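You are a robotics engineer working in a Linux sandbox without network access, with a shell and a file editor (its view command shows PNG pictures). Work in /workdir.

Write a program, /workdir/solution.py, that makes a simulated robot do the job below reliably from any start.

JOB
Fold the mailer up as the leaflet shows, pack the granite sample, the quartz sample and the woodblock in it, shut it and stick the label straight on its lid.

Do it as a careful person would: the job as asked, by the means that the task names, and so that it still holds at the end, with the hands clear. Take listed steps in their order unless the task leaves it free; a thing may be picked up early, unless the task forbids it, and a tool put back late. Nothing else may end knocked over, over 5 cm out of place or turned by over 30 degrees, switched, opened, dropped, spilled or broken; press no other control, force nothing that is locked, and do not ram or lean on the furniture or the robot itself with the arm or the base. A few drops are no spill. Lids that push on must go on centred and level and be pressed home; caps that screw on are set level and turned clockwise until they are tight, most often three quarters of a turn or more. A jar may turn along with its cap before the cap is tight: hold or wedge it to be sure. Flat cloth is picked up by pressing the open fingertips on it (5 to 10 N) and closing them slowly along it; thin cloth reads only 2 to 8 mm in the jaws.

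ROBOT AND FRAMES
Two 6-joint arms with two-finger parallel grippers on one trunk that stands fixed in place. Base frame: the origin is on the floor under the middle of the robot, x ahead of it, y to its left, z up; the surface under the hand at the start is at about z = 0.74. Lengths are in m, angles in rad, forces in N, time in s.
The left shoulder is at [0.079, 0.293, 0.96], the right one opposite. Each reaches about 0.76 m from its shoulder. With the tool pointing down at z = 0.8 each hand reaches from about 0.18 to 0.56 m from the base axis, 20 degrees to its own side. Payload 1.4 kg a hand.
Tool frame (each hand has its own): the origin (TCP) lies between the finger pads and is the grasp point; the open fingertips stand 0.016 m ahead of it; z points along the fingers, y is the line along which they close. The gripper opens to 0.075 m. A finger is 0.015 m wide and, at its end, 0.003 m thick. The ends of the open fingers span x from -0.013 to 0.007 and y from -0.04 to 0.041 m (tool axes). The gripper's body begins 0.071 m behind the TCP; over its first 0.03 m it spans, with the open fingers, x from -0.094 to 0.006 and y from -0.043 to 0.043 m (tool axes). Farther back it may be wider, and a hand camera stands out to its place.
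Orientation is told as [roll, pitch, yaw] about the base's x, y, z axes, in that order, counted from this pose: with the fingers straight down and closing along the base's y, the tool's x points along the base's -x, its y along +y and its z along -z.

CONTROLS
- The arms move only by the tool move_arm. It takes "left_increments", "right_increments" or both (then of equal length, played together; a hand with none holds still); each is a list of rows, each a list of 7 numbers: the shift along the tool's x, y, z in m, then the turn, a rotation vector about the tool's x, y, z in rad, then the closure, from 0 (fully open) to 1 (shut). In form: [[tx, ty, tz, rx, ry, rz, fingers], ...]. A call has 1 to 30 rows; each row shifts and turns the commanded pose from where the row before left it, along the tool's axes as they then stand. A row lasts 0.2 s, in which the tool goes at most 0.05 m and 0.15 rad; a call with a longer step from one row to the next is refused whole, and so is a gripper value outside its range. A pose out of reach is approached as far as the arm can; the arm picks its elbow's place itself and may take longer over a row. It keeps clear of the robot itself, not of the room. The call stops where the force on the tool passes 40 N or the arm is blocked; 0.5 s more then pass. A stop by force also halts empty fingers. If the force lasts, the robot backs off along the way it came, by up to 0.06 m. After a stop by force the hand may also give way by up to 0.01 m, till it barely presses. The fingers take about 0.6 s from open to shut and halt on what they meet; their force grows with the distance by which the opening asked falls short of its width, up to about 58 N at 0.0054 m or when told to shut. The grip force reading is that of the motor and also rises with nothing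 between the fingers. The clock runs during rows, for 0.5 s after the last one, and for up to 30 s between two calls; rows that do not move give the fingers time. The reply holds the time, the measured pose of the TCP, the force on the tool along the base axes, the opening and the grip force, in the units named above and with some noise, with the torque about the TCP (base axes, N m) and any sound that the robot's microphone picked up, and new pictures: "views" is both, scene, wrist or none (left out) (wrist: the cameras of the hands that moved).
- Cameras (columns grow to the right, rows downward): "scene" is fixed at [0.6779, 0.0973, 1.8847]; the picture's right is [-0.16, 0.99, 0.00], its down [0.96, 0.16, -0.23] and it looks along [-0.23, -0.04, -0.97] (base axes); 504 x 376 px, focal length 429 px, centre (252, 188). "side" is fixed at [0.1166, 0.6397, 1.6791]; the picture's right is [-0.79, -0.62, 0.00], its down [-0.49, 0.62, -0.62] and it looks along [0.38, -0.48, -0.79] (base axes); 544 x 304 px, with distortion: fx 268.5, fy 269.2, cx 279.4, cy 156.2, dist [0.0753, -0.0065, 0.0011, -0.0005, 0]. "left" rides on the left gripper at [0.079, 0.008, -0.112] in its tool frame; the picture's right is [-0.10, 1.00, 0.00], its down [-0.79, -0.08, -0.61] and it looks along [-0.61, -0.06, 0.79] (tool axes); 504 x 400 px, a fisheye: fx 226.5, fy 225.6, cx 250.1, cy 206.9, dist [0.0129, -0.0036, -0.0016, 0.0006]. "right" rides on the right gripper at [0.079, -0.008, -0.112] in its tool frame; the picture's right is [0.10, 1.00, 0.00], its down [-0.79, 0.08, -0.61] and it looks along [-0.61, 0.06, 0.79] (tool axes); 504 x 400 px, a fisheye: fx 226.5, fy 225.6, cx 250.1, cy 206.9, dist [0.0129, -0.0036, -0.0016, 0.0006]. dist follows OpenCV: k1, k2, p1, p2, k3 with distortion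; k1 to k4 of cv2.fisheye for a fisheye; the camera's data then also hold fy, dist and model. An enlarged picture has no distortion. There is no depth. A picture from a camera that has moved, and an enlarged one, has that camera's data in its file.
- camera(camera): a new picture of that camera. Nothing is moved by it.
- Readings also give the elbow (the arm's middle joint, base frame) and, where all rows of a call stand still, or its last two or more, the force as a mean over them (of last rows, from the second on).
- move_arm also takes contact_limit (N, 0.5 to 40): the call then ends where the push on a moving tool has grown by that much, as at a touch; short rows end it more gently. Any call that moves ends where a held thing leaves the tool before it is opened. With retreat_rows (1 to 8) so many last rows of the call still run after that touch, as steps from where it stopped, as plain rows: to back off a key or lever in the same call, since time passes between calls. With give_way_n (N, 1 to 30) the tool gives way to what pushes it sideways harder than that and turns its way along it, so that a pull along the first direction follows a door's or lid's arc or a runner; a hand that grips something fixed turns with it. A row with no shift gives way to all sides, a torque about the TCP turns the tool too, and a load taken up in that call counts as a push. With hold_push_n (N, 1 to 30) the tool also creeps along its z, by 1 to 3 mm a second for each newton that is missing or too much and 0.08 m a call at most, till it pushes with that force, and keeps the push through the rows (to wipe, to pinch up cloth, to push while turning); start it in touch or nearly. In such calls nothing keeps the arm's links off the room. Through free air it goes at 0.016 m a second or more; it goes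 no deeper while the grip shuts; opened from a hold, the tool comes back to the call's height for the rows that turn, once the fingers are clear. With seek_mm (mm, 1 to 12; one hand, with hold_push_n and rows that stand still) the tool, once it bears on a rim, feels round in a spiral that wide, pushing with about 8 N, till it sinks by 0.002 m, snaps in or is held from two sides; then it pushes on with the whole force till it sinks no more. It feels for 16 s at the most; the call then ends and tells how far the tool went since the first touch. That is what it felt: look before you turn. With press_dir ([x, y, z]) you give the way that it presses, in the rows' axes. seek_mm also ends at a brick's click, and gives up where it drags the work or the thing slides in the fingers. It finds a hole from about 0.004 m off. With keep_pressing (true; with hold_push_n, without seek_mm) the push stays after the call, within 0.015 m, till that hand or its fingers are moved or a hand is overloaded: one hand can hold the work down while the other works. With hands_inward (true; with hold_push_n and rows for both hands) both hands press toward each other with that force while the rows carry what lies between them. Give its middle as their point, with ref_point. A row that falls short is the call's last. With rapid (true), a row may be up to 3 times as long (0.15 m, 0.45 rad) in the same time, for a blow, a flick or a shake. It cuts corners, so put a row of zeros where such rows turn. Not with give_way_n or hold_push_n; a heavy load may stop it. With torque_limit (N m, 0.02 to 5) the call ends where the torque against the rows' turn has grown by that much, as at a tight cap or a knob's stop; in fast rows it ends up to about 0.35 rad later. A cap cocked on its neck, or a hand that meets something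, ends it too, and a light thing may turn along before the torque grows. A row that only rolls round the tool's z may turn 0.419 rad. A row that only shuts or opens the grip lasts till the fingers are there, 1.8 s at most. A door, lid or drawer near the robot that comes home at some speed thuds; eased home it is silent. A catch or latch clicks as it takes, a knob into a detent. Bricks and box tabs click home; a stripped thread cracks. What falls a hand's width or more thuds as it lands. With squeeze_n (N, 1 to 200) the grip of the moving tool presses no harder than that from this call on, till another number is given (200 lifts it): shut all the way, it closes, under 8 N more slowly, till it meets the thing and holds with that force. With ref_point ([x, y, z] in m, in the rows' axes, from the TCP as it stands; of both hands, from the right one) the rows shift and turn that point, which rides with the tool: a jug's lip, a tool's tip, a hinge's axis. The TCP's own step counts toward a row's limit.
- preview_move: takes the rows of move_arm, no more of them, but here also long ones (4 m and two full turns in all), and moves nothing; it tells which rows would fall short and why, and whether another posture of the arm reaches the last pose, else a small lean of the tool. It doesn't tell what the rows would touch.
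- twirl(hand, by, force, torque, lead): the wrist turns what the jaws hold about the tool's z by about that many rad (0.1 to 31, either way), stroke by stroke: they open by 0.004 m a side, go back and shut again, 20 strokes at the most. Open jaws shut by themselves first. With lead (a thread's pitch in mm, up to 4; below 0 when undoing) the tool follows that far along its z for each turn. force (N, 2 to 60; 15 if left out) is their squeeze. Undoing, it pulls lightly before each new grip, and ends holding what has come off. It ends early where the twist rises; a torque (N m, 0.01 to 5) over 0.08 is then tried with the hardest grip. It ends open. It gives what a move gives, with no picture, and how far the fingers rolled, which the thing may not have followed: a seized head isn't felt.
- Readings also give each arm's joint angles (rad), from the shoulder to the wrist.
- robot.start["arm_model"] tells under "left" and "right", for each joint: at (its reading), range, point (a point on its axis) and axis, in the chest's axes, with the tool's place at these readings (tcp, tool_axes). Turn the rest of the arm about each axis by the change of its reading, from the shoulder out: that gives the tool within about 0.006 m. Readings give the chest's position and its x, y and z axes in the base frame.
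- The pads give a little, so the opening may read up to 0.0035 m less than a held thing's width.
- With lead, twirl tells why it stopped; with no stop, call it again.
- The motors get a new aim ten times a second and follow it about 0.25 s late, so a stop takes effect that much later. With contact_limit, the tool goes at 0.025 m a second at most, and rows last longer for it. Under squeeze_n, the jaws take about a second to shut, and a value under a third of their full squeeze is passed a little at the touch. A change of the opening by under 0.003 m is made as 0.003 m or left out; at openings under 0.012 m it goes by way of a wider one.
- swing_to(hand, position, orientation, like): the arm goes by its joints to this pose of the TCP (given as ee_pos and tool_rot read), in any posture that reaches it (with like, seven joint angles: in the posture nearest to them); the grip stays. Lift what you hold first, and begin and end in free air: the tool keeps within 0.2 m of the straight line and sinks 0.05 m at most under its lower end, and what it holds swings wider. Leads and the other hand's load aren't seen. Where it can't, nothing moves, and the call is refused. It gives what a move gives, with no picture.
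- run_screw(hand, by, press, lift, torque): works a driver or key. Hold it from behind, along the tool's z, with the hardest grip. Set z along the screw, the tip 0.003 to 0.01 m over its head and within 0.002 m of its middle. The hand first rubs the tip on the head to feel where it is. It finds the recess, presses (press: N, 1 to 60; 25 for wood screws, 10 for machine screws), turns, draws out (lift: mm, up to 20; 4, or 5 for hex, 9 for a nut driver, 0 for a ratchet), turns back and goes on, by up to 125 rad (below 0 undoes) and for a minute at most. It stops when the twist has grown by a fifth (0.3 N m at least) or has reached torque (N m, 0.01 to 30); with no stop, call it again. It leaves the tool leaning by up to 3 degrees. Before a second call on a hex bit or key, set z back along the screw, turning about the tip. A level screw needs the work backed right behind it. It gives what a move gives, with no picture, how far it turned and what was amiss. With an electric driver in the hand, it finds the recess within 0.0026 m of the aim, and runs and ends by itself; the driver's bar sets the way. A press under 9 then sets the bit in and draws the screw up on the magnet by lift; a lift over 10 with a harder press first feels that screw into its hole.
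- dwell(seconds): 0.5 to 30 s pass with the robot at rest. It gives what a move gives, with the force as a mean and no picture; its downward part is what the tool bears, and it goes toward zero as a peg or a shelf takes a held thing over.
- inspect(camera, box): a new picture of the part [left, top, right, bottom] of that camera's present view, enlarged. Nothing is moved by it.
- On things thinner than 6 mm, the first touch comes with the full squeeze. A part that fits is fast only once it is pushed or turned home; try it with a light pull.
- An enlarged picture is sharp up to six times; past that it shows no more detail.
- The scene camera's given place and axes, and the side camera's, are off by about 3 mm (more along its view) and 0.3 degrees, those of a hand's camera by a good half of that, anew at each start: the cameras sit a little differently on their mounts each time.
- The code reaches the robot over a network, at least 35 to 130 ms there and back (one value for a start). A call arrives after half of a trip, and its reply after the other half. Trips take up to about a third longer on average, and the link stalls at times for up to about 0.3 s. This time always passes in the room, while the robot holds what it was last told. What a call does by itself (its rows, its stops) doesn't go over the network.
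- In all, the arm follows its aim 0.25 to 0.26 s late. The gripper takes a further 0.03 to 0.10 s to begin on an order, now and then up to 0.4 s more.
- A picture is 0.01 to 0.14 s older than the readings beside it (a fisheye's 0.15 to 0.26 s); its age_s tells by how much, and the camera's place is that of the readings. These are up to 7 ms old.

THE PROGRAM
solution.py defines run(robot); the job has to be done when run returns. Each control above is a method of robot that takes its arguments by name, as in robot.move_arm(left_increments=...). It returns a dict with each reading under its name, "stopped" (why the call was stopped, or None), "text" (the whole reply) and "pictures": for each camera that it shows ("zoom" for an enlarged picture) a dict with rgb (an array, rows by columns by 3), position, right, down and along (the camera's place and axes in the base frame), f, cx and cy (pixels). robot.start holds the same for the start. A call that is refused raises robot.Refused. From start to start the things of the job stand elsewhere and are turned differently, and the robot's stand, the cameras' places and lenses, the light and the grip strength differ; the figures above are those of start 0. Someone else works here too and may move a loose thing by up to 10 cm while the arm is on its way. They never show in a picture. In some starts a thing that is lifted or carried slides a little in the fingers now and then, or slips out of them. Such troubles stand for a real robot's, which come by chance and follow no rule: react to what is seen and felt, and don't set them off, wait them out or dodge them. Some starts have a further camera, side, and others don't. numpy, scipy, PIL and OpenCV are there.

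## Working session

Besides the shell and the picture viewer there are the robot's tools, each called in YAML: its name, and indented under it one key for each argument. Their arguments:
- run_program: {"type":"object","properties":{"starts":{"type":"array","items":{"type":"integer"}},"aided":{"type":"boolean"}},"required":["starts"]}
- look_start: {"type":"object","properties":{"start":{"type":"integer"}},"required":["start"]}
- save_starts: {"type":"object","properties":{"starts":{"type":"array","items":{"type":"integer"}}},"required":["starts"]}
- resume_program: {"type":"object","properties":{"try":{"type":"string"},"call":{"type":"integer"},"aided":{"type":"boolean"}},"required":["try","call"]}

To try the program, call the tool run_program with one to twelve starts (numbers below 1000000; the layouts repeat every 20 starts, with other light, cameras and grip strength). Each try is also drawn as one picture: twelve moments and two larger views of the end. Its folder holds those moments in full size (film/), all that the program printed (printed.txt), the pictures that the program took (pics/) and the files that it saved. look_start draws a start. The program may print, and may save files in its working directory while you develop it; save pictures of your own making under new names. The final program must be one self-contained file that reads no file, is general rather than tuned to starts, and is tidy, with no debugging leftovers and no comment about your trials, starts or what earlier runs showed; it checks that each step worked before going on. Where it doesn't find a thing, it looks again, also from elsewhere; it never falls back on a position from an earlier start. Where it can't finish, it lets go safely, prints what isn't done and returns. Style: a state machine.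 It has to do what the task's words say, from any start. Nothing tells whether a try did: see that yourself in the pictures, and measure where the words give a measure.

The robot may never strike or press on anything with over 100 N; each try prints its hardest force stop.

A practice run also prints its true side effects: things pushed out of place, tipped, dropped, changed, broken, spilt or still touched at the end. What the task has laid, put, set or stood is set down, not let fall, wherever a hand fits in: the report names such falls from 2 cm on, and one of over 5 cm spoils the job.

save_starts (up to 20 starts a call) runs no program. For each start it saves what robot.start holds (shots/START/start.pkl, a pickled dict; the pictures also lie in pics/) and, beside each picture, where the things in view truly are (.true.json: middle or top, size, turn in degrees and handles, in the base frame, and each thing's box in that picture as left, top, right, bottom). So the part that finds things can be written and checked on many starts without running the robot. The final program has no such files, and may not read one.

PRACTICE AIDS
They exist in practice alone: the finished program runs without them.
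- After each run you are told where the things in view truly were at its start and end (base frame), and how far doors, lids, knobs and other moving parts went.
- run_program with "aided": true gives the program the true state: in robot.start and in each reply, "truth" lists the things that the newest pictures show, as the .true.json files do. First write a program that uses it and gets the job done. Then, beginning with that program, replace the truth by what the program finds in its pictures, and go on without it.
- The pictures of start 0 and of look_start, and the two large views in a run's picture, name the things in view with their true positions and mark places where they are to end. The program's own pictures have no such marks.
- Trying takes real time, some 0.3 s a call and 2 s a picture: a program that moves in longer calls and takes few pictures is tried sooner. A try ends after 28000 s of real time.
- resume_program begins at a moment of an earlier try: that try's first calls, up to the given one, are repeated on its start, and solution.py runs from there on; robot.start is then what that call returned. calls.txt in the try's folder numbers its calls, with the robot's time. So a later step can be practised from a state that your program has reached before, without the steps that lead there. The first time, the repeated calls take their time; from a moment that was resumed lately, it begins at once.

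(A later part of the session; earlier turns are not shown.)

run_program:
  starts: [201,204,205,206,207,208,210,211,213,215,216,219]

```text
start 201: the program ran to its end; ended at 9 s after 6 calls; force stops 0; side effects: none; picture: runs/068_start201/film.png
truly, at the start (base frame, m): mailer middle [0.349, 0.118, 0.741], turned -74.0 degrees; granite sample middle [0.378, 0.472, 0.749], turned 8.0 degrees; mailer inside top [0.353, 0.119, 0.743], turned -74.0 degrees; quartz sample middle [0.514, 0.456, 0.749], turned 43.0 degrees; woodblock middle [0.255, -0.219, 0.749], turned 59.0 degrees; label middle [0.393, -0.308, 0.815], turned -99.0 degrees; mailer right front ear middle [0.298, -0.028, 0.741], turned to -0.0 degrees (shut 90.0, open 0.0); mailer left wall top middle [0.302, 0.281, 0.741], turned to 0.0 degrees (shut 90.0, open 0.0); mailer left inner wall middle [0.293, 0.314, 0.741], turned to 0.0 degrees (shut 90.0, open 0.0); mailer left outer wall middle [0.312, 0.248, 0.741], turned to -0.0 degrees (shut 90.0, open 0.0); mailer right outer wall middle [0.386, -0.012, 0.741], turned to -0.0 degrees (shut 90.0, open 0.0); mailer left back ear middle [0.4, 0.264, 0.741], turned to 0.0 degrees (shut 90.0, open 0.0); mailer right wall top middle [0.395, -0.046, 0.741], turned to 0.0 degrees (shut 90.0, open 0.0); mailer front wall middle [0.262, 0.093, 0.741], turned to 0.0 degrees (shut 90.0, open 0.0); mailer right inner wall middle [0.405, -0.079, 0.741], turned to 0.0 degrees (shut 90.0, open 0.0); mailer left front ear middle [0.229, 0.215, 0.741], turned to -0.0 degrees (shut 90.0, open 0.0)
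truly, at the end (base frame, m): mailer middle [0.349, 0.118, 0.741], turned -74.0 degrees; granite sample middle [0.378, 0.472, 0.749], turned 8.0 degrees; mailer inside top [0.353, 0.119, 0.743], turned -74.0 degrees; quartz sample middle [0.514, 0.456, 0.749], turned 43.0 degrees; woodblock middle [0.255, -0.219, 0.749], turned 59.0 degrees; label middle [0.393, -0.308, 0.815], turned -99.0 degrees; mailer left inner wall middle [0.293, 0.314, 0.741], turned to 0.0 degrees (shut 90.0, open 0.0); mailer left wall top middle [0.302, 0.281, 0.741], turned to 0.0 degrees (shut 90.0, open 0.0); mailer left outer wall middle [0.312, 0.248, 0.741], turned to -0.0 degrees (shut 90.0, open 0.0); label feeder middle [0.435, -0.315, 0.777], turned -99.0 degrees; mailer left front ear middle [0.229, 0.215, 0.741], turned to -0.0 degrees (shut 90.0, open 0.0); mailer left back ear middle [0.4, 0.264, 0.741], turned to 0.0 degrees (shut 90.0, open 0.0); mailer left lid wing middle [0.491, 0.278, 0.741], turned to 0.0 degrees (shut 90.0, open 0.0); mailer front wall middle [0.262, 0.093, 0.741], turned to 0.0 degrees (shut 90.0, open 0.0)
truly, parts that move: mailer right front ear turns from 90 (shut) to 0 (open) degrees: -0 at the start, -0 to -0 on the way, -0 at the end; mailer left wall top turns from 90 (shut) to 0 (open) degrees: 0 at the start, 0 to 0 on the way, 0 at the end; mailer left inner wall turns from 90 (shut) to 0 (open) degrees: 0 at the start, 0 to 0 on the way, 0 at the end; mailer left outer wall turns from 90 (shut) to 0 (open) degrees: -0 at the start, -0 to -0 on the way, -0 at the end; mailer right outer wall turns from 90 (shut) to 0 (open) degrees: -0 at the start, -0 to -0 on the way, -0 at the end; mailer left back ear turns from 90 (shut) to 0 (open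) degrees: 0 at the start, 0 to 0 on the way, 0 at the end; mailer right wall top turns from 90 (shut) to 0 (open) degrees: 0 at the start, 0 to 0 on the way, 0 at the end; mailer front wall turns from 90 (shut) to 0 (open) degrees: 0 at the start, 0 to 0 on the way, 0 at the end
CRASH Can't pickle <class '<run_path>.Trouble'>: import of module '<run_path>' failed

start 204: the program ran to its end; ended at 9 s after 6 calls; force stops 0; side effects: none; picture: runs/068_start204/film.png
truly, at the start (base frame, m): mailer middle [0.474, -0.094, 0.741], turned 31.0 degrees; granite sample middle [0.406, 0.335, 0.749], turned 153.0 degrees; mailer inside top [0.472, -0.091, 0.743], turned 31.0 degrees; quartz sample middle [0.504, 0.324, 0.749], turned -141.0 degrees; woodblock middle [0.451, -0.375, 0.749], turned 160.0 degrees; label middle [0.636, -0.391, 0.815], turned -65.0 degrees; mailer tuck flap middle [0.337, 0.132, 0.741], turned to -0.0 degrees (shut 90.0, open 0.0); mailer lid middle [0.381, 0.059, 0.741], turned to -0.0 degrees (shut 90.0, open 0.0); mailer left lid wing middle [0.282, 0.0, 0.741], turned to 0.0 degrees (shut 90.0, open 0.0); mailer right lid wing middle [0.48, 0.12, 0.741], turned to 0.0 degrees (shut 90.0, open 0.0); mailer back wall middle [0.427, -0.017, 0.741], turned to -0.0 degrees (shut 90.0, open 0.0); mailer left back ear middle [0.32, -0.083, 0.741], turned to 0.0 degrees (shut 90.0, open 0.0); mailer right back ear middle [0.536, 0.047, 0.741], turned to 0.0 degrees (shut 90.0, open 0.0); mailer left outer wall middle [0.358, -0.164, 0.741], turned to -0.0 degrees (shut 90.0, open 0.0); mailer left wall top middle [0.329, -0.182, 0.741], turned to -0.0 degrees (shut 90.0, open 0.0); mailer right outer wall middle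 [0.59, -0.024, 0.741], turned to -0.0 degrees (shut 90.0, open 0.0)
truly, at the end (base frame, m): mailer middle [0.474, -0.094, 0.741], turned 31.0 degrees; granite sample middle [0.406, 0.335, 0.749], turned 153.0 degrees; mailer inside top [0.472, -0.091, 0.743], turned 31.0 degrees; quartz sample middle [0.504, 0.324, 0.749], turned -141.0 degrees; woodblock middle [0.451, -0.375, 0.749], turned 160.0 degrees; label middle [0.636, -0.391, 0.815], turned -65.0 degrees; mailer left inner wall middle [0.299, -0.2, 0.741], turned to -0.0 degrees (shut 90.0, open 0.0); mailer left wall top middle [0.329, -0.182, 0.741], turned to -0.0 degrees (shut 90.0, open 0.0); mailer left front ear middle [0.412, -0.236, 0.741], turned to -0.0 degrees (shut 90.0, open 0.0); mailer left outer wall middle [0.358, -0.164, 0.741], turned to -0.0 degrees (shut 90.0, open 0.0); mailer tuck flap middle [0.337, 0.132, 0.741], turned to -0.0 degrees (shut 90.0, open 0.0); mailer left back ear middle [0.32, -0.083, 0.741], turned to 0.0 degrees (shut 90.0, open 0.0)
truly, parts that move: mailer tuck flap turns from 90 (shut) to 0 (open) degrees: -0 at the start, -0 to -0 on the way, -0 at the end; mailer lid turns from 90 (shut) to 0 (open) degrees: -0 at the start, -0 to -0 on the way, -0 at the end; mailer left lid wing turns from 90 (shut) to 0 (open) degrees: 0 at the start, 0 to 0 on the way, 0 at the end; mailer right lid wing turns from 90 (shut) to 0 (open) degrees: 0 at the start, 0 to 0 on the way, 0 at the end; mailer back wall turns from 90 (shut) to 0 (open) degrees: -0 at the start, -0 to -0 on the way, -0 at the end; mailer left back ear turns from 90 (shut) to 0 (open) degrees: 0 at the start, 0 to 0 on the way, 0 at the end; mailer right back ear turns from 90 (shut) to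 0 (open) degrees: 0 at the start, 0 to 0 on the way, 0 at the end; mailer left outer wall turns from 90 (shut) to 0 (open) degrees: -0 at the start, -0 to -0 on the way, -0 at the end
CRASH Can't pickle <class '<run_path>.Trouble'>: import of module '<run_path>' failed

start 205: the program ran to its end; ended at 9 s after 6 calls; force stops 0; side effects: none; picture: runs/068_start205/film.png
truly, at the start (base frame, m): mailer middle [0.36, 0.131, 0.741], turned -118.0 degrees; granite sample middle [0.37, 0.403, 0.749], turned 160.0 degrees; mailer inside top [0.364, 0.129, 0.743], turned -118.0 degrees; quartz sample middle [0.504, 0.367, 0.749], turned -61.0 degrees; woodblock middle [0.355, -0.211, 0.749], turned 49.0 degrees; label middle [0.621, -0.227, 0.815], turned -105.0 degrees; mailer left front ear middle [0.34, 0.284, 0.741], turned to -0.0 degrees (shut 90.0, open 0.0); mailer left outer wall middle [0.423, 0.251, 0.741], turned to 0.0 degrees (shut 90.0, open 0.0); mailer left wall top middle [0.439, 0.281, 0.741], turned to 0.0 degrees (shut 90.0, open 0.0); mailer right wall top middle [0.281, -0.019, 0.741], turned to 0.0 degrees (shut 90.0, open 0.0); mailer right inner wall middle [0.265, -0.05, 0.741], turned to 0.0 degrees (shut 90.0, open 0.0); mailer left inner wall middle [0.455, 0.312, 0.741], turned to 0.0 degrees (shut 90.0, open 0.0); mailer right outer wall middle [0.297, 0.011, 0.741], turned to 0.0 degrees (shut 90.0, open 0.0); mailer front wall middle [0.28, 0.173, 0.741], turned to -0.0 degrees (shut 90.0, open 0.0); mailer right front ear middle [0.223, 0.061, 0.741], turned to -0.0 degrees (shut 90.0, open 0.0); mailer right back ear middle [0.381, -0.022, 0.741], turned to 0.0 degrees (shut 90.0, open 0.0)
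truly, at the end (base frame, m): mailer middle [0.36, 0.131, 0.741], turned -118.0 degrees; granite sample middle [0.37, 0.403, 0.749], turned 160.0 degrees; mailer inside top [0.364, 0.129, 0.743], turned -118.0 degrees; quartz sample middle [0.504, 0.367, 0.749], turned -61.0 degrees; woodblock middle [0.355, -0.211, 0.749], turned 49.0 degrees; label middle [0.621, -0.227, 0.815], turned -105.0 degrees; mailer left front ear middle [0.34, 0.284, 0.741], turned to -0.0 degrees (shut 90.0, open 0.0); mailer left inner wall middle [0.455, 0.312, 0.741], turned to 0.0 degrees (shut 90.0, open 0.0); mailer left wall top middle [0.439, 0.281, 0.741], turned to 0.0 degrees (shut 90.0, open 0.0); mailer front wall middle [0.28, 0.173, 0.741], turned to -0.0 degrees (shut 90.0, open 0.0); mailer left outer wall middle [0.423, 0.251, 0.741], turned to 0.0 degrees (shut 90.0, open 0.0); mailer left back ear middle [0.498, 0.201, 0.742], turned to 0.0 degrees (shut 90.0, open 0.0); mailer right front ear middle [0.223, 0.061, 0.741], turned to -0.0 degrees (shut 90.0, open 0.0)
truly, parts that move: mailer left front ear turns from 90 (shut) to 0 (open) degrees: -0 at the start, -0 to -0 on the way, -0 at the end; mailer left outer wall turns from 90 (shut) to 0 (open) degrees: 0 at the start, 0 to 0 on the way, 0 at the end; mailer left wall top turns from 90 (shut) to 0 (open) degrees: 0 at the start, 0 to 0 on the way, 0 at the end; mailer right wall top turns from 90 (shut) to 0 (open) degrees: 0 at the start, 0 to 0 on the way, 0 at the end; mailer right inner wall turns from 90 (shut) to 0 (open) degrees: 0 at the start, 0 to 0 on the way, 0 at the end; mailer left inner wall turns from 90 (shut) to 0 (open) degrees: 0 at the start, 0 to 0 on the way, 0 at the end; mailer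 right outer wall turns from 90 (shut) to 0 (open) degrees: 0 at the start, 0 to 0 on the way, 0 at the end; mailer front wall turns from 90 (shut) to 0 (open) degrees: -0 at the start, -0 to -0 on the way, -0 at the end
CRASH Can't pickle <class '<run_path>.Trouble'>: import of module '<run_path>' failed

start 206: the program ran to its end; ended at 8 s after 6 calls; force stops 0; side effects: none; picture: runs/068_start206/film.png
truly, at the start (base frame, m): mailer middle [0.49, -0.028, 0.741], turned 14.0 degrees; granite sample middle [0.292, 0.241, 0.749], turned 68.0 degrees; mailer inside top [0.489, -0.024, 0.743], turned 14.0 degrees; quartz sample middle [0.397, 0.41, 0.749], turned 116.0 degrees; woodblock middle [0.269, -0.184, 0.749], turned 28.0 degrees; label middle [0.44, -0.254, 0.815], turned -98.0 degrees; mailer left inner wall middle [0.292, -0.078, 0.741], turned to 0.0 degrees (shut 90.0, open 0.0); mailer left wall top middle [0.325, -0.07, 0.741], turned to 0.0 degrees (shut 90.0, open 0.0); mailer left outer wall middle [0.359, -0.061, 0.741], turned to -0.0 degrees (shut 90.0, open 0.0); mailer left lid wing middle [0.334, 0.118, 0.741], turned to 0.0 degrees (shut 90.0, open 0.0); mailer tuck flap middle [0.425, 0.229, 0.741], turned to -0.0 degrees (shut 90.0, open 0.0); mailer left front ear middle [0.389, -0.146, 0.741], turned to -0.0 degrees (shut 90.0, open 0.0); mailer lid middle [0.446, 0.146, 0.741], turned to -0.0 degrees (shut 90.0, open 0.0); mailer left back ear middle [0.346, 0.027, 0.741], turned to 0.0 degrees (shut 90.0, open 0.0); mailer back wall middle [0.468, 0.06, 0.741], turned to -0.0 degrees (shut 90.0, open 0.0); mailer front wall middle [0.512, -0.116, 0.741], turned to 0.0 degrees (shut 90.0, open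 0.0)
truly, at the end (base frame, m): mailer middle [0.49, -0.028, 0.741], turned 14.0 degrees; granite sample middle [0.292, 0.241, 0.749], turned 68.0 degrees; mailer inside top [0.489, -0.024, 0.743], turned 14.0 degrees; quartz sample middle [0.397, 0.41, 0.749], turned 116.0 degrees; woodblock middle [0.269, -0.184, 0.749], turned 28.0 degrees; label middle [0.44, -0.254, 0.815], turned -98.0 degrees; mailer tuck flap middle [0.425, 0.229, 0.741], turned to -0.0 degrees (shut 90.0, open 0.0); label feeder middle [0.483, -0.26, 0.777], turned -98.0 degrees; mailer left lid wing middle [0.334, 0.118, 0.741], turned to 0.0 degrees (shut 90.0, open 0.0); mailer left front ear middle [0.389, -0.146, 0.741], turned to -0.0 degrees (shut 90.0, open 0.0); mailer lid middle [0.446, 0.146, 0.741], turned to -0.0 degrees (shut 90.0, open 0.0)
truly, parts that move: mailer left inner wall turns from 90 (shut) to 0 (open) degrees: 0 at the start, 0 to 0 on the way, 0 at the end; mailer left wall top turns from 90 (shut) to 0 (open) degrees: 0 at the start, 0 to 0 on the way, 0 at the end; mailer left outer wall turns from 90 (shut) to 0 (open) degrees: -0 at the start, -0 to -0 on the way, -0 at the end; mailer left lid wing turns from 90 (shut) to 0 (open) degrees: 0 at the start, 0 to 0 on the way, 0 at the end; mailer tuck flap turns from 90 (shut) to 0 (open) degrees: -0 at the start, -0 to -0 on the way, -0 at the end; mailer left front ear turns from 90 (shut) to 0 (open) degrees: -0 at the start, -0 to -0 on the way, -0 at the end; mailer lid turns from 90 (shut) to 0 (open) degrees: -0 at the start, -0 to -0 on the way, -0 at the end; mailer left back ear turns from 90 (shut) to 0 (open) degrees: 0 at the start, 0 to 0 on the way, 0 at the end
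CRASH Can't pickle <class '<run_path>.Trouble'>: import of module '<run_path>' failed

start 207: the program ran to its end; ended at 9 s after 6 calls; force stops 0; side effects: none; picture: runs/068_start207/film.png
truly, at the start (base frame, m): mailer middle [0.469, 0.162, 0.741], turned -138.0 degrees; granite sample middle [0.524, 0.361, 0.749], turned 75.0 degrees; mailer inside top [0.471, 0.159, 0.743], turned -138.0 degrees; quartz sample middle [0.349, 0.425, 0.749], turned -122.0 degrees; woodblock middle [0.387, -0.16, 0.749], turned 75.0 degrees; label middle [0.479, -0.271, 0.815], turned -88.0 degrees; mailer right inner wall middle [0.318, 0.024, 0.741], turned to 0.0 degrees (shut 90.0, open 0.0); mailer right wall top middle [0.343, 0.047, 0.741], turned to 0.0 degrees (shut 90.0, open 0.0); mailer right outer wall middle [0.369, 0.071, 0.741], turned to -0.0 degrees (shut 90.0, open 0.0); mailer front wall middle [0.408, 0.229, 0.741], turned to 0.0 degrees (shut 90.0, open 0.0); mailer right front ear middle [0.315, 0.143, 0.741], turned to -0.0 degrees (shut 90.0, open 0.0); mailer right back ear middle [0.436, 0.011, 0.741], turned to 0.0 degrees (shut 90.0, open 0.0); mailer right lid wing middle [0.505, -0.049, 0.741], turned to 0.0 degrees (shut 90.0, open 0.0); mailer left front ear middle [0.502, 0.313, 0.741], turned to -0.0 degrees (shut 90.0, open 0.0); mailer back wall middle [0.53, 0.095, 0.741], turned to -0.0 degrees (shut 90.0, open 0.0); mailer left outer wall middle [0.568, 0.253, 0.741], turned to -0.0 degrees (shut 90.0, open 0.0)
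truly, at the end (base frame, m): mailer middle [0.469, 0.162, 0.741], turned -138.0 degrees; granite sample middle [0.524, 0.361, 0.749], turned 75.0 degrees; mailer inside top [0.471, 0.159, 0.743], turned -138.0 degrees; quartz sample middle [0.349, 0.425, 0.749], turned -122.0 degrees; woodblock middle [0.387, -0.16, 0.749], turned 75.0 degrees; label middle [0.479, -0.271, 0.815], turned -88.0 degrees; mailer front wall middle [0.408, 0.229, 0.741], turned to 0.0 degrees (shut 90.0, open 0.0); mailer left front ear middle [0.502, 0.313, 0.741], turned to -0.0 degrees (shut 90.0, open 0.0); mailer right front ear middle [0.315, 0.143, 0.741], turned to -0.0 degrees (shut 90.0, open 0.0); label feeder middle [0.522, -0.269, 0.777], turned -88.0 degrees
truly, parts that move: mailer right inner wall turns from 90 (shut) to 0 (open) degrees: 0 at the start, 0 to 0 on the way, 0 at the end; mailer right wall top turns from 90 (shut) to 0 (open) degrees: 0 at the start, 0 to 0 on the way, 0 at the end; mailer right outer wall turns from 90 (shut) to 0 (open) degrees: -0 at the start, -0 to -0 on the way, -0 at the end; mailer front wall turns from 90 (shut) to 0 (open) degrees: 0 at the start, 0 to 0 on the way, 0 at the end; mailer right front ear turns from 90 (shut) to 0 (open) degrees: -0 at the start, -0 to -0 on the way, -0 at the end; mailer right back ear turns from 90 (shut) to 0 (open) degrees: 0 at the start, 0 to 0 on the way, 0 at the end; mailer right lid wing turns from 90 (shut) to 0 (open) degrees: 0 at the start, 0 to 0 on the way, 0 at the end; mailer left front ear turns from 90 (shut) to 0 (open) degrees: -0 at the start, -0 to -0 on the way, -0 at the end
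CRASH Can't pickle <class '<run_path>.Trouble'>: import of module '<run_path>' failed

start 208: the program ran to its end; ended at 8 s after 6 calls; force stops 0; side effects: none; picture: runs/068_start208/film.png
truly, at the start (base frame, m): mailer middle [0.34, 0.088, 0.741], turned -82.0 degrees; granite sample middle [0.36, 0.367, 0.749], turned 77.0 degrees; mailer inside top [0.344, 0.089, 0.743], turned -82.0 degrees; quartz sample middle [0.473, 0.328, 0.749], turned -34.0 degrees; woodblock middle [0.359, -0.371, 0.749], turned 57.0 degrees; label middle [0.478, -0.317, 0.815], turned -82.0 degrees; mailer front wall middle [0.25, 0.076, 0.741], turned to -0.0 degrees (shut 90.0, open 0.0); mailer left front ear middle [0.234, 0.201, 0.741], turned to -0.0 degrees (shut 90.0, open 0.0); mailer left outer wall middle [0.321, 0.222, 0.741], turned to -0.0 degrees (shut 90.0, open 0.0); mailer left wall top middle [0.316, 0.256, 0.741], turned to 0.0 degrees (shut 90.0, open 0.0); mailer back wall middle [0.43, 0.101, 0.741], turned to -0.0 degrees (shut 90.0, open 0.0); mailer left back ear middle [0.41, 0.226, 0.741], turned to 0.0 degrees (shut 90.0, open 0.0); mailer left inner wall middle [0.311, 0.29, 0.741], turned to 0.0 degrees (shut 90.0, open 0.0); label feeder middle [0.521, -0.31, 0.777], turned -82.0 degrees; mailer right front ear middle [0.269, -0.049, 0.741], turned to -0.0 degrees (shut 90.0, open 0.0); mailer right outer wall middle [0.359, -0.046, 0.741], turned to -0.0 degrees (shut 90.0, open 0.0)
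truly, at the end (base frame, m): mailer middle [0.34, 0.088, 0.741], turned -82.0 degrees; granite sample middle [0.36, 0.367, 0.749], turned 77.0 degrees; mailer inside top [0.344, 0.089, 0.743], turned -82.0 degrees; quartz sample middle [0.473, 0.328, 0.749], turned -34.0 degrees; woodblock middle [0.359, -0.371, 0.749], turned 57.0 degrees; label middle [0.478, -0.317, 0.815], turned -82.0 degrees; mailer left inner wall middle [0.311, 0.29, 0.741], turned to 0.0 degrees (shut 90.0, open 0.0); mailer left wall top middle [0.316, 0.256, 0.741], turned to 0.0 degrees (shut 90.0, open 0.0); mailer left front ear middle [0.234, 0.201, 0.741], turned to -0.0 degrees (shut 90.0, open 0.0); mailer left outer wall middle [0.321, 0.222, 0.741], turned to -0.0 degrees (shut 90.0, open 0.0); label feeder middle [0.521, -0.31, 0.777], turned -82.0 degrees; mailer left back ear middle [0.41, 0.226, 0.741], turned to 0.0 degrees (shut 90.0, open 0.0); mailer right inner wall middle [0.368, -0.114, 0.741], turned to 0.0 degrees (shut 90.0, open 0.0); mailer left lid wing middle [0.502, 0.227, 0.741], turned to 0.0 degrees (shut 90.0, open 0.0)
truly, parts that move: mailer front wall turns from 90 (shut) to 0 (open) degrees: -0 at the start, -0 to -0 on the way, -0 at the end; mailer left front ear turns from 90 (shut) to 0 (open) degrees: -0 at the start, -0 to -0 on the way, -0 at the end; mailer left outer wall turns from 90 (shut) to 0 (open) degrees: -0 at the start, -0 to -0 on the way, -0 at the end; mailer left wall top turns from 90 (shut) to 0 (open) degrees: 0 at the start, 0 to 0 on the way, 0 at the end; mailer back wall turns from 90 (shut) to 0 (open) degrees: -0 at the start, -0 to -0 on the way, -0 at the end; mailer left back ear turns from 90 (shut) to 0 (open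) degrees: 0 at the start, 0 to 0 on the way, 0 at the end; mailer left inner wall turns from 90 (shut) to 0 (open) degrees: 0 at the start, 0 to 0 on the way, 0 at the end; mailer right front ear turns from 90 (shut) to 0 (open) degrees: -0 at the start, -0 to -0 on the way, -0 at the end
CRASH Can't pickle <class '<run_path>.Trouble'>: import of module '<run_path>' failed

start 210: the program ran to its end; ended at 9 s after 6 calls; force stops 0; side effects: none; picture: runs/068_start210/film.png
truly, at the start (base frame, m): mailer middle [0.453, 0.157, 0.741], turned 49.0 degrees; granite sample middle [0.602, 0.427, 0.749], turned -116.0 degrees; mailer inside top [0.45, 0.16, 0.743], turned 49.0 degrees; quartz sample middle [0.326, 0.417, 0.749], turned -109.0 degrees; woodblock middle [0.386, -0.279, 0.749], turned 125.0 degrees; label middle [0.546, -0.13, 0.815], turned -98.0 degrees; mailer left inner wall middle [0.318, 0.003, 0.741], turned to 0.0 degrees (shut 90.0, open 0.0); mailer left wall top middle [0.341, 0.029, 0.741], turned to 0.0 degrees (shut 90.0, open 0.0); mailer left outer wall middle [0.364, 0.055, 0.741], turned to -0.0 degrees (shut 90.0, open 0.0); mailer left front ear middle [0.437, 0.003, 0.741], turned to -0.0 degrees (shut 90.0, open 0.0); mailer left back ear middle [0.303, 0.121, 0.741], turned to 0.0 degrees (shut 90.0, open 0.0); mailer left lid wing middle [0.241, 0.189, 0.741], turned to 0.0 degrees (shut 90.0, open 0.0); mailer tuck flap middle [0.253, 0.331, 0.741], turned to -0.0 degrees (shut 90.0, open 0.0); mailer right lid wing middle [0.393, 0.362, 0.741], turned to 0.0 degrees (shut 90.0, open 0.0); mailer front wall middle [0.521, 0.098, 0.741], turned to 0.0 degrees (shut 90.0, open 0.0); mailer back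 wall middle [0.384, 0.217, 0.741], turned to -0.0 degrees (shut 90.0, open 0.0)
truly, at the end (base frame, m): mailer middle [0.453, 0.157, 0.741], turned 49.0 degrees; granite sample middle [0.602, 0.427, 0.749], turned -116.0 degrees; mailer inside top [0.45, 0.16, 0.743], turned 49.0 degrees; quartz sample middle [0.326, 0.417, 0.749], turned -109.0 degrees; woodblock middle [0.386, -0.279, 0.749], turned 125.0 degrees; label middle [0.546, -0.13, 0.815], turned -98.0 degrees; mailer tuck flap middle [0.253, 0.331, 0.741], turned to -0.0 degrees (shut 90.0, open 0.0); mailer right lid wing middle [0.393, 0.362, 0.741], turned to 0.0 degrees (shut 90.0, open 0.0); mailer lid middle [0.318, 0.275, 0.741], turned to -0.0 degrees (shut 90.0, open 0.0); mailer left lid wing middle [0.241, 0.189, 0.741], turned to 0.0 degrees (shut 90.0, open 0.0); mailer right back ear middle [0.469, 0.311, 0.741], turned to 0.0 degrees (shut 90.0, open 0.0); mailer back wall middle [0.384, 0.217, 0.741], turned to -0.0 degrees (shut 90.0, open 0.0); mailer left back ear middle [0.303, 0.121, 0.741], turned to 0.0 degrees (shut 90.0, open 0.0); mailer right outer wall middle [0.542, 0.259, 0.741], turned to -0.0 degrees (shut 90.0, open 0.0); mailer right wall top middle [0.565, 0.285, 0.741], turned to 0.0 degrees (shut 90.0, open 0.0)
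truly, parts that move: mailer left inner wall turns from 90 (shut) to 0 (open) degrees: 0 at the start, 0 to 0 on the way, 0 at the end; mailer left wall top turns from 90 (shut) to 0 (open) degrees: 0 at the start, 0 to 0 on the way, 0 at the end; mailer left outer wall turns from 90 (shut) to 0 (open) degrees: -0 at the start, -0 to -0 on the way, -0 at the end; mailer left front ear turns from 90 (shut) to 0 (open) degrees: -0 at the start, -0 to -0 on the way, -0 at the end; mailer left back ear turns from 90 (shut) to 0 (open) degrees: 0 at the start, 0 to 0 on the way, 0 at the end; mailer left lid wing turns from 90 (shut) to 0 (open) degrees: 0 at the start, 0 to 0 on the way, 0 at the end; mailer tuck flap turns from 90 (shut) to 0 (open) degrees: -0 at the start, -0 to -0 on the way, -0 at the end; mailer right lid wing turns from 90 (shut) to 0 (open) degrees: 0 at the start, 0 to 0 on the way, 0 at the end
CRASH Can't pickle <class '<run_path>.Trouble'>: import of module '<run_path>' failed

start 211: the program ran to its end; ended at 9 s after 6 calls; force stops 0; side effects: none; picture: runs/068_start211/film.png
truly, at the start (base frame, m): mailer middle [0.448, 0.02, 0.741], turned -151.0 degrees; granite sample middle [0.585, 0.385, 0.749], turned 67.0 degrees; mailer inside top [0.45, 0.016, 0.743], turned -151.0 degrees; quartz sample middle [0.432, 0.405, 0.749], turned -141.0 degrees; woodblock middle [0.369, -0.315, 0.749], turned 72.0 degrees; label middle [0.478, -0.414, 0.815], turned -81.0 degrees; mailer right inner wall middle [0.269, -0.079, 0.741], turned to 0.0 degrees (shut 90.0, open 0.0); mailer right back ear middle [0.38, -0.119, 0.741], turned to 0.0 degrees (shut 90.0, open 0.0); mailer right wall top middle [0.299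, -0.062, 0.741], turned to -0.0 degrees (shut 90.0, open 0.0); mailer right outer wall middle [0.33, -0.045, 0.741], turned to -0.0 degrees (shut 90.0, open 0.0); mailer front wall middle [0.405, 0.099, 0.741], turned to 0.0 degrees (shut 90.0, open 0.0); mailer right lid wing middle [0.434, -0.194, 0.741], turned to 0.0 degrees (shut 90.0, open 0.0); mailer right front ear middle [0.294, 0.037, 0.741], turned to -0.0 degrees (shut 90.0, open 0.0); mailer left front ear middle [0.516, 0.159, 0.741], turned to -0.0 degrees (shut 90.0, open 0.0); mailer back wall middle [0.492, -0.06, 0.741], turned to -0.0 degrees (shut 90.0, open 0.0); mailer lid middle [0.534, -0.138, 0.741], turned to -0.0 degrees (shut 90.0, open 0.0)
truly, at the end (base frame, m): mailer middle [0.448, 0.02, 0.741], turned -151.0 degrees; granite sample middle [0.585, 0.385, 0.749], turned 67.0 degrees; mailer inside top [0.45, 0.016, 0.743], turned -151.0 degrees; quartz sample middle [0.432, 0.405, 0.749], turned -141.0 degrees; woodblock middle [0.369, -0.315, 0.749], turned 72.0 degrees; label middle [0.478, -0.414, 0.815], turned -81.0 degrees; label feeder middle [0.52, -0.408, 0.777], turned -81.0 degrees; mailer right lid wing middle [0.434, -0.194, 0.741], turned to 0.0 degrees (shut 90.0, open 0.0); mailer right back ear middle [0.38, -0.119, 0.741], turned to 0.0 degrees (shut 90.0, open 0.0); mailer right inner wall middle [0.269, -0.079, 0.741], turned to 0.0 degrees (shut 90.0, open 0.0); mailer right wall top middle [0.299, -0.062, 0.741], turned to -0.0 degrees (shut 90.0, open 0.0)
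truly, parts that move: mailer right inner wall turns from 90 (shut) to 0 (open) degrees: 0 at the start, 0 to 0 on the way, 0 at the end; mailer right back ear turns from 90 (shut) to 0 (open) degrees: 0 at the start, 0 to 0 on the way, 0 at the end; mailer right wall top turns from 90 (shut) to 0 (open) degrees: -0 at the start, -0 to -0 on the way, -0 at the end; mailer right outer wall turns from 90 (shut) to 0 (open) degrees: -0 at the start, -0 to -0 on the way, -0 at the end; mailer front wall turns from 90 (shut) to 0 (open) degrees: 0 at the start, 0 to 0 on the way, 0 at the end; mailer right lid wing turns from 90 (shut) to 0 (open) degrees: 0 at the start, 0 to 0 on the way, 0 at the end; mailer right front ear turns from 90 (shut) to 0 (open) degrees: -0 at the start, -0 to -0 on the way, -0 at the end; mailer left front ear turns from 90 (shut) to 0 (open) degrees: -0 at the start, -0 to -0 on the way, -0 at the end
CRASH Can't pickle <class '<run_path>.Trouble'>: import of module '<run_path>' failed

start 213: the program ran to its end; ended at 8 s after 6 calls; force stops 0; side effects: none; picture: runs/068_start213/film.png
truly, at the start (base frame, m): mailer middle [0.451, 0.333, 0.741], turned 157.0 degrees; granite sample middle [0.544, 0.53, 0.749], turned -96.0 degrees; mailer inside top [0.45, 0.33, 0.743], turned 157.0 degrees; quartz sample middle [0.65, 0.425, 0.749], turned 12.0 degrees; woodblock middle [0.44, -0.259, 0.749], turned -174.0 degrees; label middle [0.656, -0.085, 0.815], turned -107.0 degrees; mailer right outer wall middle [0.327, 0.385, 0.741], turned to -0.0 degrees (shut 90.0, open 0.0); mailer right wall top middle [0.295, 0.399, 0.741], turned to -0.0 degrees (shut 90.0, open 0.0); mailer right inner wall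 middle [0.263, 0.412, 0.741], turned to -0.0 degrees (shut 90.0, open 0.0); mailer right back ear middle [0.301, 0.3, 0.741], turned to 0.0 degrees (shut 90.0, open 0.0); mailer right front ear middle [0.369, 0.464, 0.741], turned to -0.0 degrees (shut 90.0, open 0.0); mailer back wall middle [0.416, 0.25, 0.741], turned to -0.0 degrees (shut 90.0, open 0.0); mailer front wall middle [0.486, 0.416, 0.741], turned to 0.0 degrees (shut 90.0, open 0.0); mailer right lid wing middle [0.276, 0.211, 0.741], turned to 0.0 degrees (shut 90.0, open 0.0); mailer lid middle [0.382, 0.168, 0.741], turned to -0.0 degrees (shut 90.0, open 0.0); mailer left outer wall middle [0.576, 0.281, 0.741], turned to -0.0 degrees (shut 90.0, open 0.0)
truly, at the end (base frame, m): mailer middle [0.451, 0.333, 0.741], turned 157.0 degrees; granite sample middle [0.544, 0.53, 0.749], turned -96.0 degrees; mailer inside top [0.45, 0.33, 0.743], turned 157.0 degrees; quartz sample middle [0.65, 0.425, 0.749], turned 12.0 degrees; woodblock middle [0.44, -0.259, 0.749], turned -174.0 degrees; label middle [0.656, -0.085, 0.815], turned -107.0 degrees; mailer right inner wall middle [0.263, 0.412, 0.741], turned to -0.0 degrees (shut 90.0, open 0.0); mailer right wall top middle [0.295, 0.399, 0.741], turned to -0.0 degrees (shut 90.0, open 0.0); mailer right outer wall middle [0.327, 0.385, 0.741], turned to -0.0 degrees (shut 90.0, open 0.0); mailer right front ear middle [0.369, 0.464, 0.741], turned to -0.0 degrees (shut 90.0, open 0.0); mailer right back ear middle [0.301, 0.3, 0.741], turned to 0.0 degrees (shut 90.0, open 0.0); mailer right lid wing middle [0.276, 0.211, 0.741], turned to 0.0 degrees (shut 90.0, open 0.0); mailer front wall middle [0.486, 0.416, 0.741], turned to 0.0 degrees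 (shut 90.0, open 0.0); mailer back wall middle [0.416, 0.25, 0.741], turned to -0.0 degrees (shut 90.0, open 0.0); mailer lid middle [0.382, 0.168, 0.741], turned to -0.0 degrees (shut 90.0, open 0.0); mailer tuck flap middle [0.349, 0.089, 0.741], turned to -0.0 degrees (shut 90.0, open 0.0)
truly, parts that move: mailer right outer wall turns from 90 (shut) to 0 (open) degrees: -0 at the start, -0 to -0 on the way, -0 at the end; mailer right wall top turns from 90 (shut) to 0 (open) degrees: -0 at the start, -0 to -0 on the way, -0 at the end; mailer right inner wall turns from 90 (shut) to 0 (open) degrees: -0 at the start, -0 to -0 on the way, -0 at the end; mailer right back ear turns from 90 (shut) to 0 (open) degrees: 0 at the start, 0 to 0 on the way, 0 at the end; mailer right front ear turns from 90 (shut) to 0 (open) degrees: -0 at the start, -0 to -0 on the way, -0 at the end; mailer back wall turns from 90 (shut) to 0 (open) degrees: -0 at the start, -0 to -0 on the way, -0 at the end; mailer front wall turns from 90 (shut) to 0 (open) degrees: 0 at the start, 0 to 0 on the way, 0 at the end; mailer right lid wing turns from 90 (shut) to 0 (open) degrees: 0 at the start, 0 to 0 on the way, 0 at the end
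CRASH Can't pickle <class '<run_path>.Trouble'>: import of module '<run_path>' failed

start 215: the program ran to its end; ended at 9 s after 6 calls; force stops 0; side effects: none; picture: runs/068_start215/film.png
truly, at the start (base frame, m): mailer middle [0.497, 0.134, 0.741], turned 164.0 degrees; granite sample middle [0.667, 0.324, 0.749], turned 136.0 degrees; mailer inside top [0.496, 0.13, 0.743], turned 164.0 degrees; quartz sample middle [0.407, 0.306, 0.749], turned -77.0 degrees; woodblock middle [0.508, -0.275, 0.749], turned -91.0 degrees; label middle [0.705, -0.188, 0.815], turned -81.0 degrees; mailer right lid wing middle [0.336, -0.008, 0.741], turned to 0.0 degrees (shut 90.0, open 0.0); mailer tuck flap middle [0.424, -0.121, 0.741], turned to -0.0 degrees (shut 90.0, open 0.0); mailer lid middle [0.447, -0.039, 0.741], turned to -0.0 degrees (shut 90.0, open 0.0); mailer right back ear middle [0.351, 0.083, 0.741], turned to 0.0 degrees (shut 90.0, open 0.0); mailer back wall middle [0.472, 0.047, 0.741], turned to -0.0 degrees (shut 90.0, open 0.0); mailer right wall top middle [0.333, 0.181, 0.741], turned to -0.0 degrees (shut 90.0, open 0.0); mailer right outer wall middle [0.367, 0.171, 0.741], turned to -0.0 degrees (shut 90.0, open 0.0); mailer right inner wall middle [0.3, 0.19, 0.741], turned to -0.0 degrees (shut 90.0, open 0.0); mailer left lid wing middle [0.558, -0.071, 0.741], turned to 0.0 degrees (shut 90.0, open 0.0); mailer right front ear middle [0.4, 0.254, 0.741], turned to -0.0 degrees (shut 90.0, open 0.0)
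truly, at the end (base frame, m): mailer middle [0.497, 0.134, 0.741], turned 164.0 degrees; granite sample middle [0.667, 0.324, 0.749], turned 136.0 degrees; mailer inside top [0.496, 0.13, 0.743], turned 164.0 degrees; quartz sample middle [0.407, 0.306, 0.749], turned -77.0 degrees; woodblock middle [0.508, -0.275, 0.749], turned -91.0 degrees; label middle [0.705, -0.188, 0.815], turned -81.0 degrees; mailer right front ear middle [0.4, 0.254, 0.741], turned to -0.0 degrees (shut 90.0, open 0.0); mailer right inner wall middle [0.3, 0.19, 0.741], turned to -0.0 degrees (shut 90.0, open 0.0); mailer right wall top middle [0.333, 0.181, 0.741], turned to -0.0 degrees (shut 90.0, open 0.0); mailer right outer wall middle [0.367, 0.171, 0.741], turned to -0.0 degrees (shut 90.0, open 0.0); mailer front wall middle [0.521, 0.221, 0.741], turned to 0.0 degrees (shut 90.0, open 0.0); mailer tuck flap middle [0.424, -0.121, 0.741], turned to -0.0 degrees (shut 90.0, open 0.0)
truly, parts that move: mailer right lid wing turns from 90 (shut) to 0 (open) degrees: 0 at the start, 0 to 0 on the way, 0 at the end; mailer tuck flap turns from 90 (shut) to 0 (open) degrees: -0 at the start, -0 to -0 on the way, -0 at the end; mailer lid turns from 90 (shut) to 0 (open) degrees: -0 at the start, -0 to -0 on the way, -0 at the end; mailer right back ear turns from 90 (shut) to 0 (open) degrees: 0 at the start, 0 to 0 on the way, 0 at the end; mailer back wall turns from 90 (shut) to 0 (open) degrees: -0 at the start, -0 to -0 on the way, -0 at the end; mailer right wall top turns from 90 (shut) to 0 (open) degrees: -0 at the start, -0 to -0 on the way, -0 at the end; mailer right outer wall turns from 90 (shut) to 0 (open) degrees: -0 at the start, -0 to -0 on the way, -0 at the end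; mailer right inner wall turns from 90 (shut) to 0 (open) degrees: -0 at the start, -0 to -0 on the way, -0 at the end
CRASH Can't pickle <class '<run_path>.Trouble'>: import of module '<run_path>' failed

start 216: the program ran to its end; ended at 9 s after 6 calls; force stops 0; side effects: none; picture: runs/068_start216/film.png
truly, at the start (base frame, m): mailer middle [0.352, 0.002, 0.741], turned 29.0 degrees; granite sample middle [0.365, 0.371, 0.749], turned 68.0 degrees; mailer inside top [0.35, 0.006, 0.743], turned 29.0 degrees; quartz sample middle [0.526, 0.446, 0.749], turned -139.0 degrees; woodblock middle [0.308, -0.274, 0.749], turned -148.0 degrees; label middle [0.411, -0.256, 0.815], turned -63.0 degrees; mailer left front ear middle [0.284, -0.137, 0.741], turned to -0.0 degrees (shut 90.0, open 0.0); mailer left outer wall middle [0.234, -0.062, 0.741], turned to -0.0 degrees (shut 90.0, open 0.0); mailer front wall middle [0.395, -0.077, 0.741], turned to 0.0 degrees (shut 90.0, open 0.0); mailer left wall top middle [0.203, -0.079, 0.741], turned to -0.0 degrees (shut 90.0, open 0.0); mailer left inner wall middle [0.173, -0.096, 0.741], turned to -0.0 degrees (shut 90.0, open 0.0); label feeder middle [0.45, -0.237, 0.777], turned -63.0 degrees; mailer left back ear middle [0.199, 0.02, 0.741], turned to 0.0 degrees (shut 90.0, open 0.0); mailer lid middle [0.266, 0.16, 0.741], turned to -0.0 degrees (shut 90.0, open 0.0); mailer back wall middle [0.309, 0.082, 0.741], turned to -0.0 degrees (shut 90.0, open 0.0); mailer right lid wing middle [0.367, 0.216, 0.741], turned to 0.0 degrees (shut 90.0, open 0.0)
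truly, at the end (base frame, m): mailer middle [0.352, 0.002, 0.741], turned 29.0 degrees; granite sample middle [0.365, 0.371, 0.749], turned 68.0 degrees; mailer inside top [0.35, 0.006, 0.743], turned 29.0 degrees; quartz sample middle [0.526, 0.446, 0.749], turned -139.0 degrees; woodblock middle [0.308, -0.274, 0.749], turned -148.0 degrees; label middle [0.411, -0.256, 0.815], turned -63.0 degrees; mailer tuck flap middle [0.225, 0.235, 0.741], turned to -0.0 degrees (shut 90.0, open 0.0); mailer right lid wing middle [0.367, 0.216, 0.741], turned to 0.0 degrees (shut 90.0, open 0.0); mailer lid middle [0.266, 0.16, 0.741], turned to -0.0 degrees (shut 90.0, open 0.0); label feeder middle [0.45, -0.237, 0.777], turned -63.0 degrees; mailer left front ear middle [0.284, -0.137, 0.741], turned to -0.0 degrees (shut 90.0, open 0.0); mailer left lid wing middle [0.165, 0.105, 0.741], turned to 0.0 degrees (shut 90.0, open 0.0); mailer left inner wall middle [0.173, -0.096, 0.741], turned to -0.0 degrees (shut 90.0, open 0.0); mailer right back ear middle [0.42, 0.141, 0.741], turned to 0.0 degrees (shut 90.0, open 0.0); mailer back wall middle [0.309, 0.082, 0.741], turned to -0.0 degrees (shut 90.0, open 0.0); mailer left wall top middle [0.203, -0.079, 0.741], turned to -0.0 degrees (shut 90.0, open 0.0)
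truly, parts that move: mailer left front ear turns from 90 (shut) to 0 (open) degrees: -0 at the start, -0 to -0 on the way, -0 at the end; mailer left outer wall turns from 90 (shut) to 0 (open) degrees: -0 at the start, -0 to -0 on the way, -0 at the end; mailer front wall turns from 90 (shut) to 0 (open) degrees: 0 at the start, 0 to 0 on the way, 0 at the end; mailer left wall top turns from 90 (shut) to 0 (open) degrees: -0 at the start, -0 to -0 on the way, -0 at the end; mailer left inner wall turns from 90 (shut) to 0 (open) degrees: -0 at the start, -0 to -0 on the way, -0 at the end; mailer left back ear turns from 90 (shut) to 0 (open) degrees: 0 at the start, 0 to 0 on the way, 0 at the end; mailer lid turns from 90 (shut) to 0 (open) degrees: -0 at the start, -0 to -0 on the way, -0 at the end; mailer back wall turns from 90 (shut) to 0 (open) degrees: -0 at the start, -0 to -0 on the way, -0 at the end
CRASH Can't pickle <class '<run_path>.Trouble'>: import of module '<run_path>' failed

start 219: the program ran to its end; ended at 9 s after 6 calls; force stops 0; side effects: none; picture: runs/068_start219/film.png
truly, at the start (base frame, m): mailer middle [0.417, 0.177, 0.741], turned 137.0 degrees; granite sample middle [0.337, 0.403, 0.749], turned 135.0 degrees; mailer inside top [0.414, 0.174, 0.743], turned 137.0 degrees; quartz sample middle [0.489, 0.382, 0.749], turned -50.0 degrees; woodblock middle [0.323, -0.201, 0.749], turned -46.0 degrees; label middle [0.493, -0.218, 0.815], turned -81.0 degrees; mailer tuck flap middle [0.235, -0.015, 0.741], turned to -0.0 degrees (shut 90.0, open 0.0); mailer lid middle [0.294, 0.046, 0.741], turned to -0.0 degrees (shut 90.0, open 0.0); mailer left lid wing middle [0.377, -0.033, 0.741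], turned to 0.0 degrees (shut 90.0, open 0.0); mailer back wall middle [0.355, 0.111, 0.741], turned to -0.0 degrees (shut 90.0, open 0.0); mailer right lid wing middle [0.209, 0.125, 0.741], turned to 0.0 degrees (shut 90.0, open 0.0); mailer right outer wall middle [0.319, 0.27, 0.741], turned to -0.0 degrees (shut 90.0, open 0.0); mailer left back ear middle [0.447, 0.025, 0.741], turned to 0.0 degrees (shut 90.0, open 0.0); mailer right wall top middle [0.294, 0.294, 0.741], turned to 0.0 degrees (shut 90.0, open 0.0); mailer right back ear middle [0.264, 0.199, 0.741], turned to 0.0 degrees (shut 90.0, open 0.0); mailer right inner wall middle [0.269, 0.317, 0.741], turned to 0.0 degrees (shut 90.0, open 0.0)
truly, at the end (base frame, m): mailer middle [0.417, 0.177, 0.741], turned 137.0 degrees; granite sample middle [0.337, 0.403, 0.749], turned 135.0 degrees; mailer inside top [0.414, 0.174, 0.743], turned 137.0 degrees; quartz sample middle [0.489, 0.382, 0.749], turned -50.0 degrees; woodblock middle [0.323, -0.201, 0.749], turned -46.0 degrees; label middle [0.493, -0.218, 0.815], turned -81.0 degrees; mailer right inner wall middle [0.269, 0.317, 0.741], turned to 0.0 degrees (shut 90.0, open 0.0); mailer right wall top middle [0.294, 0.294, 0.741], turned to 0.0 degrees (shut 90.0, open 0.0); mailer right outer wall middle [0.319, 0.27, 0.741], turned to -0.0 degrees (shut 90.0, open 0.0); mailer right front ear middle [0.387, 0.328, 0.741], turned to -0.0 degrees (shut 90.0, open 0.0); mailer right back ear middle [0.264, 0.199, 0.741], turned to 0.0 degrees (shut 90.0, open 0.0); mailer right lid wing middle [0.209, 0.125, 0.741], turned to 0.0 degrees (shut 90.0, open 0.0); mailer front wall middle [0.479, 0.242, 0.741], turned to 0.0 degrees (shut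 90.0, open 0.0); mailer back wall middle [0.355, 0.111, 0.741], turned to -0.0 degrees (shut 90.0, open 0.0); label feeder middle [0.536, -0.211, 0.777], turned -81.0 degrees
truly, parts that move: mailer tuck flap turns from 90 (shut) to 0 (open) degrees: -0 at the start, -0 to -0 on the way, -0 at the end; mailer lid turns from 90 (shut) to 0 (open) degrees: -0 at the start, -0 to -0 on the way, -0 at the end; mailer left lid wing turns from 90 (shut) to 0 (open) degrees: 0 at the start, 0 to 0 on the way, 0 at the end; mailer back wall turns from 90 (shut) to 0 (open) degrees: -0 at the start, -0 to -0 on the way, -0 at the end; mailer right lid wing turns from 90 (shut) to 0 (open) degrees: 0 at the start, 0 to 0 on the way, 0 at the end; mailer right outer wall turns from 90 (shut) to 0 (open) degrees: -0 at the start, -0 to -0 on the way, -0 at the end; mailer left back ear turns from 90 (shut) to 0 (open) degrees: 0 at the start, 0 to 0 on the way, 0 at the end; mailer right wall top turns from 90 (shut) to 0 (open) degrees: 0 at the start, 0 to 0 on the way, 0 at the end
CRASH Can't pickle <class '<run_path>.Trouble'>: import of module '<run_path>' failed
```

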